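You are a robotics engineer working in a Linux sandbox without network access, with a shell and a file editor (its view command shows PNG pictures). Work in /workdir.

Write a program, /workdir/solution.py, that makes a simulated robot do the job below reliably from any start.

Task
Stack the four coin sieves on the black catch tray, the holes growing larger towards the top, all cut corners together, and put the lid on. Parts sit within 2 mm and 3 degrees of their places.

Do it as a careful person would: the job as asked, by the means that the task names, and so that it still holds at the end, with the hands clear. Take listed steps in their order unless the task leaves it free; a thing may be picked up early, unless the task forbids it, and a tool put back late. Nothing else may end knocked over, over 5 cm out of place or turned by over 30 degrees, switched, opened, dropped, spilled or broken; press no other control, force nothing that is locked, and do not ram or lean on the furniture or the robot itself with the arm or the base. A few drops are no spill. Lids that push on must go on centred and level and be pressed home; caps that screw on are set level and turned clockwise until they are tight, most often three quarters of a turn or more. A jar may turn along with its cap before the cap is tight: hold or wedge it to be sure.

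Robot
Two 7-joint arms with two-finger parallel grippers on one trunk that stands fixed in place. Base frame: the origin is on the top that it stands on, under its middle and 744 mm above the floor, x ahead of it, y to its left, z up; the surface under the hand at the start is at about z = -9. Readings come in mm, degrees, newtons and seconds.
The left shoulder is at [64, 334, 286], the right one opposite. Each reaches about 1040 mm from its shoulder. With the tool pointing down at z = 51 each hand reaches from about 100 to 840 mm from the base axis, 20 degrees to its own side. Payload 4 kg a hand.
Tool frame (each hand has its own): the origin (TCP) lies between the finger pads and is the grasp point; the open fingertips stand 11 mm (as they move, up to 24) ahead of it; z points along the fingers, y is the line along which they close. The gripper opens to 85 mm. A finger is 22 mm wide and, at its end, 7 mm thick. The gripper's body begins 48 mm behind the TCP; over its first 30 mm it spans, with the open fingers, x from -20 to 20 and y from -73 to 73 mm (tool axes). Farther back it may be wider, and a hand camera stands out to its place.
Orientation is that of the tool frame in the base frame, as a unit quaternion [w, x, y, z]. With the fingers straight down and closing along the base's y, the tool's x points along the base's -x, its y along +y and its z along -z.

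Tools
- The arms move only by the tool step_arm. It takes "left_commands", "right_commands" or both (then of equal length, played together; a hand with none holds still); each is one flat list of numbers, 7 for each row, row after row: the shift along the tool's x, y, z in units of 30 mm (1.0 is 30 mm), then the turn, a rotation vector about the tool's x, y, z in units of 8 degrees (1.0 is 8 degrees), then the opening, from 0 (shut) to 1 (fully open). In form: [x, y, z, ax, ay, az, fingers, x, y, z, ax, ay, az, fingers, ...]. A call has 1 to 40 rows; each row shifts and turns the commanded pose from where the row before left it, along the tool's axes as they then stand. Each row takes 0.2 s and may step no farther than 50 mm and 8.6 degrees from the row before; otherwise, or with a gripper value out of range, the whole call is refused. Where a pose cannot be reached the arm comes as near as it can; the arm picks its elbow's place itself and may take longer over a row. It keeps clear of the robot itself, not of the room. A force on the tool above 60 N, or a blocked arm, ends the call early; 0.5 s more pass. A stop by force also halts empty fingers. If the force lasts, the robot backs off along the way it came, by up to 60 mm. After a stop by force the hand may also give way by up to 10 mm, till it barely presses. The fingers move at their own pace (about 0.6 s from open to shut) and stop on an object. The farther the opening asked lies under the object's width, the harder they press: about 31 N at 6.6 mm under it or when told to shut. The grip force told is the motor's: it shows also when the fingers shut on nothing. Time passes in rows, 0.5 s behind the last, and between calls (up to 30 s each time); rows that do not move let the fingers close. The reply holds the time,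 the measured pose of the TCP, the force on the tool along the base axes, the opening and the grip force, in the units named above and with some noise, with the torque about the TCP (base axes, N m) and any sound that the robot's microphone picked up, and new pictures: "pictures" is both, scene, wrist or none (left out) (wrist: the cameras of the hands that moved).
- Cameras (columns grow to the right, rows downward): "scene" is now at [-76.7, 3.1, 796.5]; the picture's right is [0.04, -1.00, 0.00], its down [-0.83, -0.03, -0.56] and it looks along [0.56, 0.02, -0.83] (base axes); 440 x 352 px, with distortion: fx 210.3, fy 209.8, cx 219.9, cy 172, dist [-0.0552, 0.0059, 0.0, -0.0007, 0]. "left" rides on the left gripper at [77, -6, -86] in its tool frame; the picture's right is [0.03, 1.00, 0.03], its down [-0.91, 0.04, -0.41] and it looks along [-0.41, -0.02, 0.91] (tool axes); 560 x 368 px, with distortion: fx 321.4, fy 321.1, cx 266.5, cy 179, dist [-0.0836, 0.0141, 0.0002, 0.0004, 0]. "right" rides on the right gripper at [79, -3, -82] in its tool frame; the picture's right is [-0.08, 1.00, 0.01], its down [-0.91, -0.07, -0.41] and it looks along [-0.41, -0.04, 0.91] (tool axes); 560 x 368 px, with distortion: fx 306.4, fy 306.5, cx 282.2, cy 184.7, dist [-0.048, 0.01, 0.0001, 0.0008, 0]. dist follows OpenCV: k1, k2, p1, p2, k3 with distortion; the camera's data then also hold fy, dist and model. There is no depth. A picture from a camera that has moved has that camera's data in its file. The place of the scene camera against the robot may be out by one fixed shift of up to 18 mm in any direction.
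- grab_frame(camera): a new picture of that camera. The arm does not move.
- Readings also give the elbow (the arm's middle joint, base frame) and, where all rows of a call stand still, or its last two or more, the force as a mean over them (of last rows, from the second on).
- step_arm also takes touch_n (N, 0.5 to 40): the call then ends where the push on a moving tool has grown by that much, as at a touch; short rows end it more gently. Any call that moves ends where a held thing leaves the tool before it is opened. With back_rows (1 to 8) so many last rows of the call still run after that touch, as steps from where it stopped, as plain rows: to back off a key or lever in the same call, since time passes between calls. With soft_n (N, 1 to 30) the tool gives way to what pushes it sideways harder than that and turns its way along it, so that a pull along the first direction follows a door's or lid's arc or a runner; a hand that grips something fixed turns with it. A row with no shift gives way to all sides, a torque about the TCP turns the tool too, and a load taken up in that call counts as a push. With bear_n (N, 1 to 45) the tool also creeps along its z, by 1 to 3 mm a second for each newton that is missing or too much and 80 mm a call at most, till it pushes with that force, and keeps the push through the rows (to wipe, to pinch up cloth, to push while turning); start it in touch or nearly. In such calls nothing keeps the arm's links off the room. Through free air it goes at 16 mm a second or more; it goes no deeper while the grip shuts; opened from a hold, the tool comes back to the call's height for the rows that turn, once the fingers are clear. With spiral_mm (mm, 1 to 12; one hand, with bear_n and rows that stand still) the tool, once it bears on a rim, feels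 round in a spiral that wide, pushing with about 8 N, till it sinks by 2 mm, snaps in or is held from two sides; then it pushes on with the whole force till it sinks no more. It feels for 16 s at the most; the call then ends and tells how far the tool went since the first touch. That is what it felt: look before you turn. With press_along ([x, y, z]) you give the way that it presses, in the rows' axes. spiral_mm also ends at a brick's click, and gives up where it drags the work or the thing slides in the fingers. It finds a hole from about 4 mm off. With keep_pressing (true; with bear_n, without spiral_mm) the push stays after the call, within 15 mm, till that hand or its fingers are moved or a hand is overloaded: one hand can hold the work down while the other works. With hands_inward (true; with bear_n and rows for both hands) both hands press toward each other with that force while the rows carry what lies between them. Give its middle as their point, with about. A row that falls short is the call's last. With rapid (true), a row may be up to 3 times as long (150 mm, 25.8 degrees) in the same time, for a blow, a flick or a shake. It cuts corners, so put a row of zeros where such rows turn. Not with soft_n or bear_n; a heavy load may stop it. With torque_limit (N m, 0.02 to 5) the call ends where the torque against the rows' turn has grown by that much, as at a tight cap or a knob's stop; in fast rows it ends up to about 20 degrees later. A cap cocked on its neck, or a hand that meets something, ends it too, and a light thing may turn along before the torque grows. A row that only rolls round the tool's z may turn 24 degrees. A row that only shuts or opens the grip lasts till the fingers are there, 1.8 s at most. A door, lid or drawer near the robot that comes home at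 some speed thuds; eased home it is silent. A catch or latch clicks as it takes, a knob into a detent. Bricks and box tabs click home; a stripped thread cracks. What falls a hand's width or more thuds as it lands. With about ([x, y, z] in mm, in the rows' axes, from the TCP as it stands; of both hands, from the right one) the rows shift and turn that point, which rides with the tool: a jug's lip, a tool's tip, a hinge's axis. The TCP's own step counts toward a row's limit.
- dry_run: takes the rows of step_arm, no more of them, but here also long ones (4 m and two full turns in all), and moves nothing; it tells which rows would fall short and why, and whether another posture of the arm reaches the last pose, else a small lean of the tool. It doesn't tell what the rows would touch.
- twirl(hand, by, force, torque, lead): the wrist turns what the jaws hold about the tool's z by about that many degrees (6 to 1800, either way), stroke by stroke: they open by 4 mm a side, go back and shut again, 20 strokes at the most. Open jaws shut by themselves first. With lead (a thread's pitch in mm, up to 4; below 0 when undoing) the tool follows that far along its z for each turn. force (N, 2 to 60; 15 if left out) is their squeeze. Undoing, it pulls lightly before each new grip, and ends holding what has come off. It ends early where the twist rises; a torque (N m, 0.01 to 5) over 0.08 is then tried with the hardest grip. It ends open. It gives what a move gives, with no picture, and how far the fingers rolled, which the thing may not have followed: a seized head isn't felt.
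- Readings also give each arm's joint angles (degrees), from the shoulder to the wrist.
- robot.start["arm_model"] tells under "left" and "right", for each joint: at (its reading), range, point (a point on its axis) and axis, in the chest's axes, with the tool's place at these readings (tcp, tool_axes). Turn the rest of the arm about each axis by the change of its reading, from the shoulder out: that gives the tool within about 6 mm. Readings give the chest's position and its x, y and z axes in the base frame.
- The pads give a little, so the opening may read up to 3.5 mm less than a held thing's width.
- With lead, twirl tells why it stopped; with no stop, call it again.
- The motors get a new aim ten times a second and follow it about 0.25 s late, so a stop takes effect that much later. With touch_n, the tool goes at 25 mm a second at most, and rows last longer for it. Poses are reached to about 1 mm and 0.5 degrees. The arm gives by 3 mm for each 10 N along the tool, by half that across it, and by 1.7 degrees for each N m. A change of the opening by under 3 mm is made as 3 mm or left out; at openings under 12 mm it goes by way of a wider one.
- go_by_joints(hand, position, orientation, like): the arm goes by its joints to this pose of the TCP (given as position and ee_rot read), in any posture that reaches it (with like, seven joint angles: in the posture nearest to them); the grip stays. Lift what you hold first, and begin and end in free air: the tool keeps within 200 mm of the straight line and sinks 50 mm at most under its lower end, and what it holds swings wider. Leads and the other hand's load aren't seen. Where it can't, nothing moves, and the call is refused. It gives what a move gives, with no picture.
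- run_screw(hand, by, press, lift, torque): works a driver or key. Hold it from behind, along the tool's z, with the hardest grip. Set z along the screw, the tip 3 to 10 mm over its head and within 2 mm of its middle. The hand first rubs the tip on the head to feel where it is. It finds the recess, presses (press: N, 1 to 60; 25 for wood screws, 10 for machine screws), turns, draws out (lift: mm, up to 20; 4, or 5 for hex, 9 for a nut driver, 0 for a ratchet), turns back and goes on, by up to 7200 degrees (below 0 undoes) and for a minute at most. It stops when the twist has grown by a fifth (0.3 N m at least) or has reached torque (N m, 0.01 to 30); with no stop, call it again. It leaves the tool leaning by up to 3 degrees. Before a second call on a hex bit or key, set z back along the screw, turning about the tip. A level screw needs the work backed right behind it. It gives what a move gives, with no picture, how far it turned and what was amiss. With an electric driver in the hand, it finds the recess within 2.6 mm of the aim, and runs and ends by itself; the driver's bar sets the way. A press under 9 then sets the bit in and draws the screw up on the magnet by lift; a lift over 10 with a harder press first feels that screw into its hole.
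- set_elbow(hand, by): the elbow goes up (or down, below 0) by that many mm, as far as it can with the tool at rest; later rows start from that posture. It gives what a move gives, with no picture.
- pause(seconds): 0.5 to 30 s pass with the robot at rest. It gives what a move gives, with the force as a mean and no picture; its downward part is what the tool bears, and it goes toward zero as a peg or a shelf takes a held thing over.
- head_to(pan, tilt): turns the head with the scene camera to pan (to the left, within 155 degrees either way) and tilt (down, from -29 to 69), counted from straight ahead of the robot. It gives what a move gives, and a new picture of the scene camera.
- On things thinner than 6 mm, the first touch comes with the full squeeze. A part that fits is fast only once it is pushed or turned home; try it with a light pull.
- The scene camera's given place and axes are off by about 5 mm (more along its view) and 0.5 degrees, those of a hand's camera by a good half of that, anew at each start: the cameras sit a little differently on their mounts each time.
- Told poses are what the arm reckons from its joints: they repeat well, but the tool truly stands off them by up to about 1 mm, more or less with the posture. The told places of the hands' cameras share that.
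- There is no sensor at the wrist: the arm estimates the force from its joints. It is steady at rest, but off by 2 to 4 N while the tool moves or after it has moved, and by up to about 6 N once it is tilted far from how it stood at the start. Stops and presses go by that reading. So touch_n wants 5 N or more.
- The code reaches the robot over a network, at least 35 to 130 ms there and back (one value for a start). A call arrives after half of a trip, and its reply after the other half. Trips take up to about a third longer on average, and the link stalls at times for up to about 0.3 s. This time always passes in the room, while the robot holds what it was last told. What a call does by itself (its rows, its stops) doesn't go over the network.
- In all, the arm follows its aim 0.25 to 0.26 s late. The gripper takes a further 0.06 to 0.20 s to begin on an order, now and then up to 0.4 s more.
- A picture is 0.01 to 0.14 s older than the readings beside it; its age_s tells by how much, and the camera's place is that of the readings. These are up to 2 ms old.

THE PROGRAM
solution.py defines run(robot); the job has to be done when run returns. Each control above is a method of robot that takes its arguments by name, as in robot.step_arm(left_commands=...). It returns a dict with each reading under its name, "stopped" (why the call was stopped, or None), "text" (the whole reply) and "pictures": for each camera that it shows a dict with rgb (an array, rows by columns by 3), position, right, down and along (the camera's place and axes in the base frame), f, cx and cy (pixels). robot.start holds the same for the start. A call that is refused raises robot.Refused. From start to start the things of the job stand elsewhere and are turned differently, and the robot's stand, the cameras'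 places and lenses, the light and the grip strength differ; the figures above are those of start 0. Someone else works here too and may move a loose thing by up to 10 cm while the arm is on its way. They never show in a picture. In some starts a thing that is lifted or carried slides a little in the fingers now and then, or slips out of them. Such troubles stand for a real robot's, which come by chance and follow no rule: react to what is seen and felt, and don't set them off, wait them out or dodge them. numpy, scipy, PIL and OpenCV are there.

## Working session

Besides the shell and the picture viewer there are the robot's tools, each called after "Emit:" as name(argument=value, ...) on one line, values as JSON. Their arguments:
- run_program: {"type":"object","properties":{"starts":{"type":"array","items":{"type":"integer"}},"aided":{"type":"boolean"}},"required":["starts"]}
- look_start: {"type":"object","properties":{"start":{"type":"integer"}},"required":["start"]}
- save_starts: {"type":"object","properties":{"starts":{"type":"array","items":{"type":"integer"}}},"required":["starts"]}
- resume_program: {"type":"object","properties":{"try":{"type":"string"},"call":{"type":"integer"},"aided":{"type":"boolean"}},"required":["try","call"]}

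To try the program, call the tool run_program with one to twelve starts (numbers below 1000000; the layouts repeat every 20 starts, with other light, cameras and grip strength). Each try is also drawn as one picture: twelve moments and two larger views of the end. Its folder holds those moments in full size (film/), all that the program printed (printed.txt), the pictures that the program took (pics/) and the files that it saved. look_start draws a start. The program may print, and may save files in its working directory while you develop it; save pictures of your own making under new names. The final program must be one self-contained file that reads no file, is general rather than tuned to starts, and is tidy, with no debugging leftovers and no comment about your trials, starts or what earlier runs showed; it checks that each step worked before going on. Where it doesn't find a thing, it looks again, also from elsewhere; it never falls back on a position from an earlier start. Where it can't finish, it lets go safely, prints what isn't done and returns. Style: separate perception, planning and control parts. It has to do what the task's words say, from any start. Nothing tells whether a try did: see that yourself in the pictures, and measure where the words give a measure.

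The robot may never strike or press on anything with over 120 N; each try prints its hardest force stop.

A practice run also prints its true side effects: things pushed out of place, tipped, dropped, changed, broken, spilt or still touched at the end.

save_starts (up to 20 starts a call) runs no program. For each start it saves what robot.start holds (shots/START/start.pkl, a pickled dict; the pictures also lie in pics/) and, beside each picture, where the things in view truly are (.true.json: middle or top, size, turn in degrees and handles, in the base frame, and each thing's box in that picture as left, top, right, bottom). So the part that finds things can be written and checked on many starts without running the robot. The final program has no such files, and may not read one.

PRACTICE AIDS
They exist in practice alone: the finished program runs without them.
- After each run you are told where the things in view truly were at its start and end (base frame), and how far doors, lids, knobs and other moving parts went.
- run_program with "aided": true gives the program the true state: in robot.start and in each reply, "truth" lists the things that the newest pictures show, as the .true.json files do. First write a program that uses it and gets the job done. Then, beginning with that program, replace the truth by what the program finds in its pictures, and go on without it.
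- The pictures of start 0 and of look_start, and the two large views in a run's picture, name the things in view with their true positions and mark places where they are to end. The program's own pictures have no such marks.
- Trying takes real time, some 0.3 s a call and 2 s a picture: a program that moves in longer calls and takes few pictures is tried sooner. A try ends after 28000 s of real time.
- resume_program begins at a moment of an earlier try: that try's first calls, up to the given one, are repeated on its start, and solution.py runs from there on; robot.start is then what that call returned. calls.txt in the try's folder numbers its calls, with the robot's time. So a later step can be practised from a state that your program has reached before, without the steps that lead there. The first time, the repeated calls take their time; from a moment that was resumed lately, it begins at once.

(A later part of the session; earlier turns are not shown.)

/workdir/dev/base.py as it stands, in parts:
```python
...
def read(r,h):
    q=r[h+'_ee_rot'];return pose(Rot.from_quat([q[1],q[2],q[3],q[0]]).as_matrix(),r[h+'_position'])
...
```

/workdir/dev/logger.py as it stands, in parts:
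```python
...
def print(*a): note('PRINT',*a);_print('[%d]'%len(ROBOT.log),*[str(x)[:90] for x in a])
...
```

View /workdir/tmp/all.png

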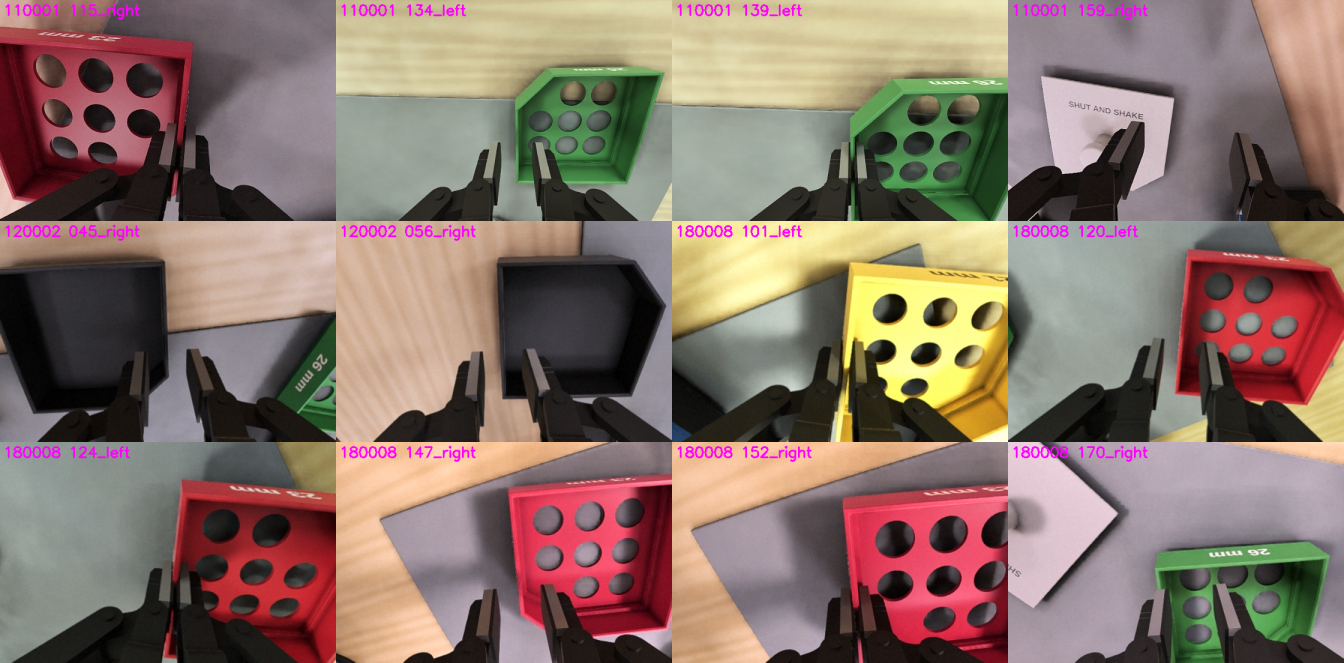

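Emit:
run_program(starts=[200010,210011,220012,230013,240014,250015,260016,270017,280018,290019])

```text
start 200010: the program ran to its end; ended at 302 s after 171 calls; force stops 0; side effects: none; picture: runs/029_start200010/film.png
truly, at the start (base frame, mm): catch tray middle [491.0, -111.0, 14.0], turned -158.0 degrees; blue coin sieve middle [718.0, 153.0, 14.0], turned -112.0 degrees; yellow coin sieve middle [281.0, -114.0, 14.0], turned 28.0 degrees; red coin sieve middle [682.0, -169.0, 14.0], turned 48.0 degrees; green coin sieve middle [347.0, 178.0, 14.0], turned 21.0 degrees; sorter lid middle [520.0, 98.0, 15.0], turned 83.0 degrees; grey desk pad middle [510.0, 5.0, -4.0], turned -4.0 degrees
truly, at the end (base frame, mm): catch tray middle [491.0, -111.0, 14.0], turned -158.0 degrees; blue coin sieve middle [491.0, -112.0, 41.0], turned -158.0 degrees; yellow coin sieve middle [491.0, -112.0, 67.0], turned -158.0 degrees; red coin sieve middle [491.0, -111.0, 94.0], turned -158.0 degrees; green coin sieve middle [491.0, -111.0, 120.0], turned -158.0 degrees; sorter lid middle [491.0, -111.0, 148.0], turned -158.0 degrees
Setback: stopped in row 5 (right hand): the held thing left the tool; the commanded pose is now the measured one
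Done: the sieves are stacked on the tray and the lid is on.

start 210011: the program ran to its end; ended at 346 s after 213 calls; force stops 0; side effects: none; picture: runs/029_start210011/film.png
truly, at the start (base frame, mm): catch tray middle [509.0, 112.0, 14.0], turned 32.0 degrees; blue coin sieve middle [729.0, -58.0, 14.0], turned -113.0 degrees; yellow coin sieve middle [575.0, -149.0, 13.0], turned -177.0 degrees; red coin sieve middle [282.0, 155.0, 13.0], turned 174.0 degrees; green coin sieve middle [351.0, -160.0, 14.0], turned 78.0 degrees; sorter lid middle [690.0, 182.0, 14.0], turned -157.0 degrees; grey desk pad middle [529.0, 7.0, -5.0], turned -175.0 degrees
truly, at the end (base frame, mm): catch tray middle [509.0, 112.0, 14.0], turned 32.0 degrees; blue coin sieve middle [510.0, 112.0, 40.0], turned 32.0 degrees; yellow coin sieve middle [510.0, 112.0, 67.0], turned 33.0 degrees; red coin sieve middle [510.0, 112.0, 93.0], turned 33.0 degrees; green coin sieve middle [510.0, 111.0, 120.0], turned 33.0 degrees; sorter lid middle [510.0, 111.0, 147.0], turned 33.0 degrees
Setback: the sieve with 17 mm holes is not in the fingers
Setback: stopped in row 20 (right hand): the held thing left the tool; the commanded pose is now the measured one
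Setback: the sieve with 19 mm holes is no longer where it was
Done: the sieves are stacked on the tray and the lid is on.

start 220012: the program ran to its end; ended at 300 s after 170 calls; force stops 0; side effects: none; picture: runs/029_start220012/film.png
truly, at the start (base frame, mm): catch tray middle [485.0, 142.0, 18.0], turned -163.0 degrees; blue coin sieve middle [736.0, -57.0, 18.0], turned 154.0 degrees; yellow coin sieve middle [739.0, 149.0, 18.0], turned -86.0 degrees; red coin sieve middle [308.0, 112.0, 18.0], turned -76.0 degrees; green coin sieve middle [317.0, -168.0, 18.0], turned -17.0 degrees; sorter lid middle [597.0, -130.0, 19.0], turned 55.0 degrees; grey desk pad middle [522.0, 9.0, -1.0], turned -168.0 degrees
truly, at the end (base frame, mm): catch tray middle [485.0, 142.0, 18.0], turned -162.0 degrees; blue coin sieve middle [485.0, 143.0, 45.0], turned -162.0 degrees; yellow coin sieve middle [484.0, 143.0, 72.0], turned -162.0 degrees; red coin sieve middle [484.0, 143.0, 99.0], turned -162.0 degrees; green coin sieve middle [484.0, 143.0, 126.0], turned -162.0 degrees; sorter lid middle [485.0, 143.0, 154.0], turned -162.0 degrees
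Done: the sieves are stacked on the tray and the lid is on.

start 230013: the program ran to its end; ended at 235 s after 143 calls; force stops 0; side effects: none; picture: runs/029_start230013/film.png
truly, at the start (base frame, mm): catch tray middle [478.0, 6.0, 14.0], turned -60.0 degrees; blue coin sieve middle [707.0, 4.0, 14.0], turned -117.0 degrees; yellow coin sieve middle [264.0, -118.0, 14.0], turned -146.0 degrees; red coin sieve middle [228.0, 83.0, 14.0], turned -19.0 degrees; green coin sieve middle [596.0, -143.0, 14.0], turned 125.0 degrees; sorter lid middle [418.0, -186.0, 15.0], turned 22.0 degrees; grey desk pad middle [430.0, -24.0, -4.0], turned 175.0 degrees
truly, at the end (base frame, mm): catch tray middle [477.0, 6.0, 14.0], turned -60.0 degrees; blue coin sieve middle [477.0, 6.0, 39.0], turned -60.0 degrees; yellow coin sieve middle [477.0, 6.0, 65.0], turned -60.0 degrees; red coin sieve middle [476.0, 6.0, 91.0], turned -60.0 degrees; green coin sieve middle [477.0, 7.0, 116.0], turned -60.0 degrees; sorter lid middle [477.0, 7.0, 143.0], turned -60.0 degrees
Done: the sieves are stacked on the tray and the lid is on.

start 240014: the program ran to its end; ended at 313 s after 183 calls; force stops 0; side effects: none; picture: runs/029_start240014/film.png
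truly, at the start (base frame, mm): catch tray middle [612.0, -97.0, 18.0], turned -104.0 degrees; blue coin sieve middle [349.0, -103.0, 18.0], turned -180.0 degrees; yellow coin sieve middle [545.0, 196.0, 18.0], turned 139.0 degrees; red coin sieve middle [841.0, -38.0, 18.0], turned -22.0 degrees; green coin sieve middle [380.0, 186.0, 18.0], turned 76.0 degrees; sorter lid middle [744.0, 140.0, 19.0], turned -89.0 degrees; grey desk pad middle [549.0, 49.0, 0.0], turned 3.0 degrees
truly, at the end (base frame, mm): catch tray middle [611.0, -67.0, 18.0], turned -104.0 degrees; blue coin sieve middle [611.0, -68.0, 45.0], turned -104.0 degrees; yellow coin sieve middle [611.0, -68.0, 71.0], turned -104.0 degrees; red coin sieve middle [611.0, -68.0, 97.0], turned -104.0 degrees; green coin sieve middle [611.0, -68.0, 123.0], turned -104.0 degrees; sorter lid middle [611.0, -67.0, 150.0], turned -104.0 degrees
Done: the sieves are stacked on the tray and the lid is on.

start 250015: the program ran to its end; ended at 257 s after 145 calls; force stops 0; side effects: none; picture: runs/029_start250015/film.png
truly, at the start (base frame, mm): catch tray middle [429.0, 61.0, 17.0], turned -170.0 degrees; blue coin sieve middle [220.0, -209.0, 15.0], turned 25.0 degrees; yellow coin sieve middle [647.0, 129.0, 17.0], turned -101.0 degrees; red coin sieve middle [182.0, 5.0, 17.0], turned -35.0 degrees; green coin sieve middle [653.0, -72.0, 17.0], turned 100.0 degrees; sorter lid middle [435.0, -133.0, 18.0], turned -46.0 degrees; grey desk pad middle [427.0, 5.0, -2.0], turned -173.0 degrees
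truly, at the end (base frame, mm): catch tray middle [429.0, 61.0, 17.0], turned -170.0 degrees; blue coin sieve middle [429.0, 62.0, 43.0], turned -170.0 degrees; yellow coin sieve middle [429.0, 62.0, 69.0], turned -170.0 degrees; red coin sieve middle [429.0, 62.0, 95.0], turned -170.0 degrees; green coin sieve middle [429.0, 62.0, 122.0], turned -170.0 degrees; sorter lid middle [429.0, 62.0, 149.0], turned -171.0 degrees
Done: the sieves are stacked on the tray and the lid is on.

start 260016: the program ran to its end; ended at 269 s after 162 calls; force stops 0; side effects: none; picture: runs/029_start260016/film.png
truly, at the start (base frame, mm): catch tray middle [487.0, 110.0, 19.0], turned -72.0 degrees; blue coin sieve middle [313.0, -220.0, 20.0], turned 176.0 degrees; yellow coin sieve middle [737.0, 51.0, 21.0], turned 173.0 degrees; red coin sieve middle [661.0, -151.0, 21.0], turned -33.0 degrees; green coin sieve middle [297.0, 62.0, 21.0], turned 19.0 degrees; sorter lid middle [481.0, -124.0, 22.0], turned -128.0 degrees; grey desk pad middle [477.0, -61.0, 2.0], turned 179.0 degrees
truly, at the end (base frame, mm): catch tray middle [484.0, 68.0, 21.0], turned -72.0 degrees; blue coin sieve middle [484.0, 67.0, 47.0], turned -72.0 degrees; yellow coin sieve middle [484.0, 67.0, 74.0], turned -72.0 degrees; red coin sieve middle [484.0, 68.0, 101.0], turned -72.0 degrees; green coin sieve middle [484.0, 68.0, 128.0], turned -72.0 degrees; sorter lid middle [483.0, 68.0, 155.0], turned -72.0 degrees
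Done: the sieves are stacked on the tray and the lid is on.

start 270017: the program ran to its end; ended at 286 s after 167 calls; force stops 0; side effects: none; picture: runs/029_start270017/film.png
truly, at the start (base frame, mm): catch tray middle [437.0, 86.0, 16.0], turned 28.0 degrees; blue coin sieve middle [649.0, -159.0, 16.0], turned 64.0 degrees; yellow coin sieve middle [436.0, -171.0, 16.0], turned -136.0 degrees; red coin sieve middle [228.0, 19.0, 16.0], turned -70.0 degrees; green coin sieve middle [282.0, -160.0, 16.0], turned -154.0 degrees; sorter lid middle [647.0, 68.0, 17.0], turned -170.0 degrees; grey desk pad middle [450.0, -40.0, -3.0], turned 178.0 degrees
truly, at the end (base frame, mm): catch tray middle [437.0, 86.0, 16.0], turned 27.0 degrees; blue coin sieve middle [437.0, 86.0, 42.0], turned 27.0 degrees; yellow coin sieve middle [437.0, 87.0, 69.0], turned 27.0 degrees; red coin sieve middle [437.0, 87.0, 95.0], turned 27.0 degrees; green coin sieve middle [436.0, 86.0, 122.0], turned 27.0 degrees; sorter lid middle [436.0, 86.0, 149.0], turned 27.0 degrees
Done: the sieves are stacked on the tray and the lid is on.

start 280018: the program ran to its end; ended at 251 s after 151 calls; force stops 0; side effects: none; picture: runs/029_start280018/film.png
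truly, at the start (base frame, mm): catch tray middle [436.0, 132.0, 16.0], turned 60.0 degrees; blue coin sieve middle [673.0, -134.0, 16.0], turned 46.0 degrees; yellow coin sieve middle [668.0, 140.0, 16.0], turned 137.0 degrees; red coin sieve middle [238.0, 7.0, 16.0], turned 97.0 degrees; green coin sieve middle [407.0, -117.0, 16.0], turned 151.0 degrees; sorter lid middle [250.0, -146.0, 17.0], turned 95.0 degrees; grey desk pad middle [439.0, 0.0, -2.0], turned -180.0 degrees
truly, at the end (base frame, mm): catch tray middle [436.0, 133.0, 16.0], turned 60.0 degrees; blue coin sieve middle [436.0, 133.0, 42.0], turned 60.0 degrees; yellow coin sieve middle [437.0, 133.0, 67.0], turned 60.0 degrees; red coin sieve middle [437.0, 133.0, 93.0], turned 60.0 degrees; green coin sieve middle [437.0, 132.0, 119.0], turned 60.0 degrees; sorter lid middle [437.0, 133.0, 146.0], turned 60.0 degrees
Done: the sieves are stacked on the tray and the lid is on.

start 290019: the program ran to its end; ended at 298 s after 185 calls; force stops 0; side effects: none; picture: runs/029_start290019/film.png
truly, at the start (base frame, mm): catch tray middle [405.0, 106.0, 16.0], turned -64.0 degrees; blue coin sieve middle [639.0, -94.0, 16.0], turned -78.0 degrees; yellow coin sieve middle [464.0, -187.0, 16.0], turned 4.0 degrees; red coin sieve middle [199.0, 35.0, 16.0], turned 20.0 degrees; green coin sieve middle [265.0, -163.0, 16.0], turned -140.0 degrees; sorter lid middle [597.0, 93.0, 17.0], turned -93.0 degrees; grey desk pad middle [460.0, -37.0, -1.0], turned -174.0 degrees
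truly, at the end (base frame, mm): catch tray middle [408.0, 81.0, 16.0], turned -64.0 degrees; blue coin sieve middle [408.0, 81.0, 42.0], turned -64.0 degrees; yellow coin sieve middle [409.0, 81.0, 67.0], turned -64.0 degrees; red coin sieve middle [409.0, 81.0, 92.0], turned -64.0 degrees; green coin sieve middle [408.0, 81.0, 117.0], turned -64.0 degrees; sorter lid middle [408.0, 80.0, 143.0], turned -64.0 degrees
Done: the sieves are stacked on the tray and the lid is on.
```

```bash
cd /workdir && cmp solution.py old/final_v1.py && echo same && python3 -c "import ast;ast.parse(open('solution.py').read());print('parses')" && wc -l solution.py && grep -nE "open\(|truth|pickle|imwrite|\.save\(" solution.py; ls -la solution.py
```

```text
same
parses
1605 solution.py
-rw-r--r-- 1 agent agent 76115 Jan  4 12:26 solution.py
```

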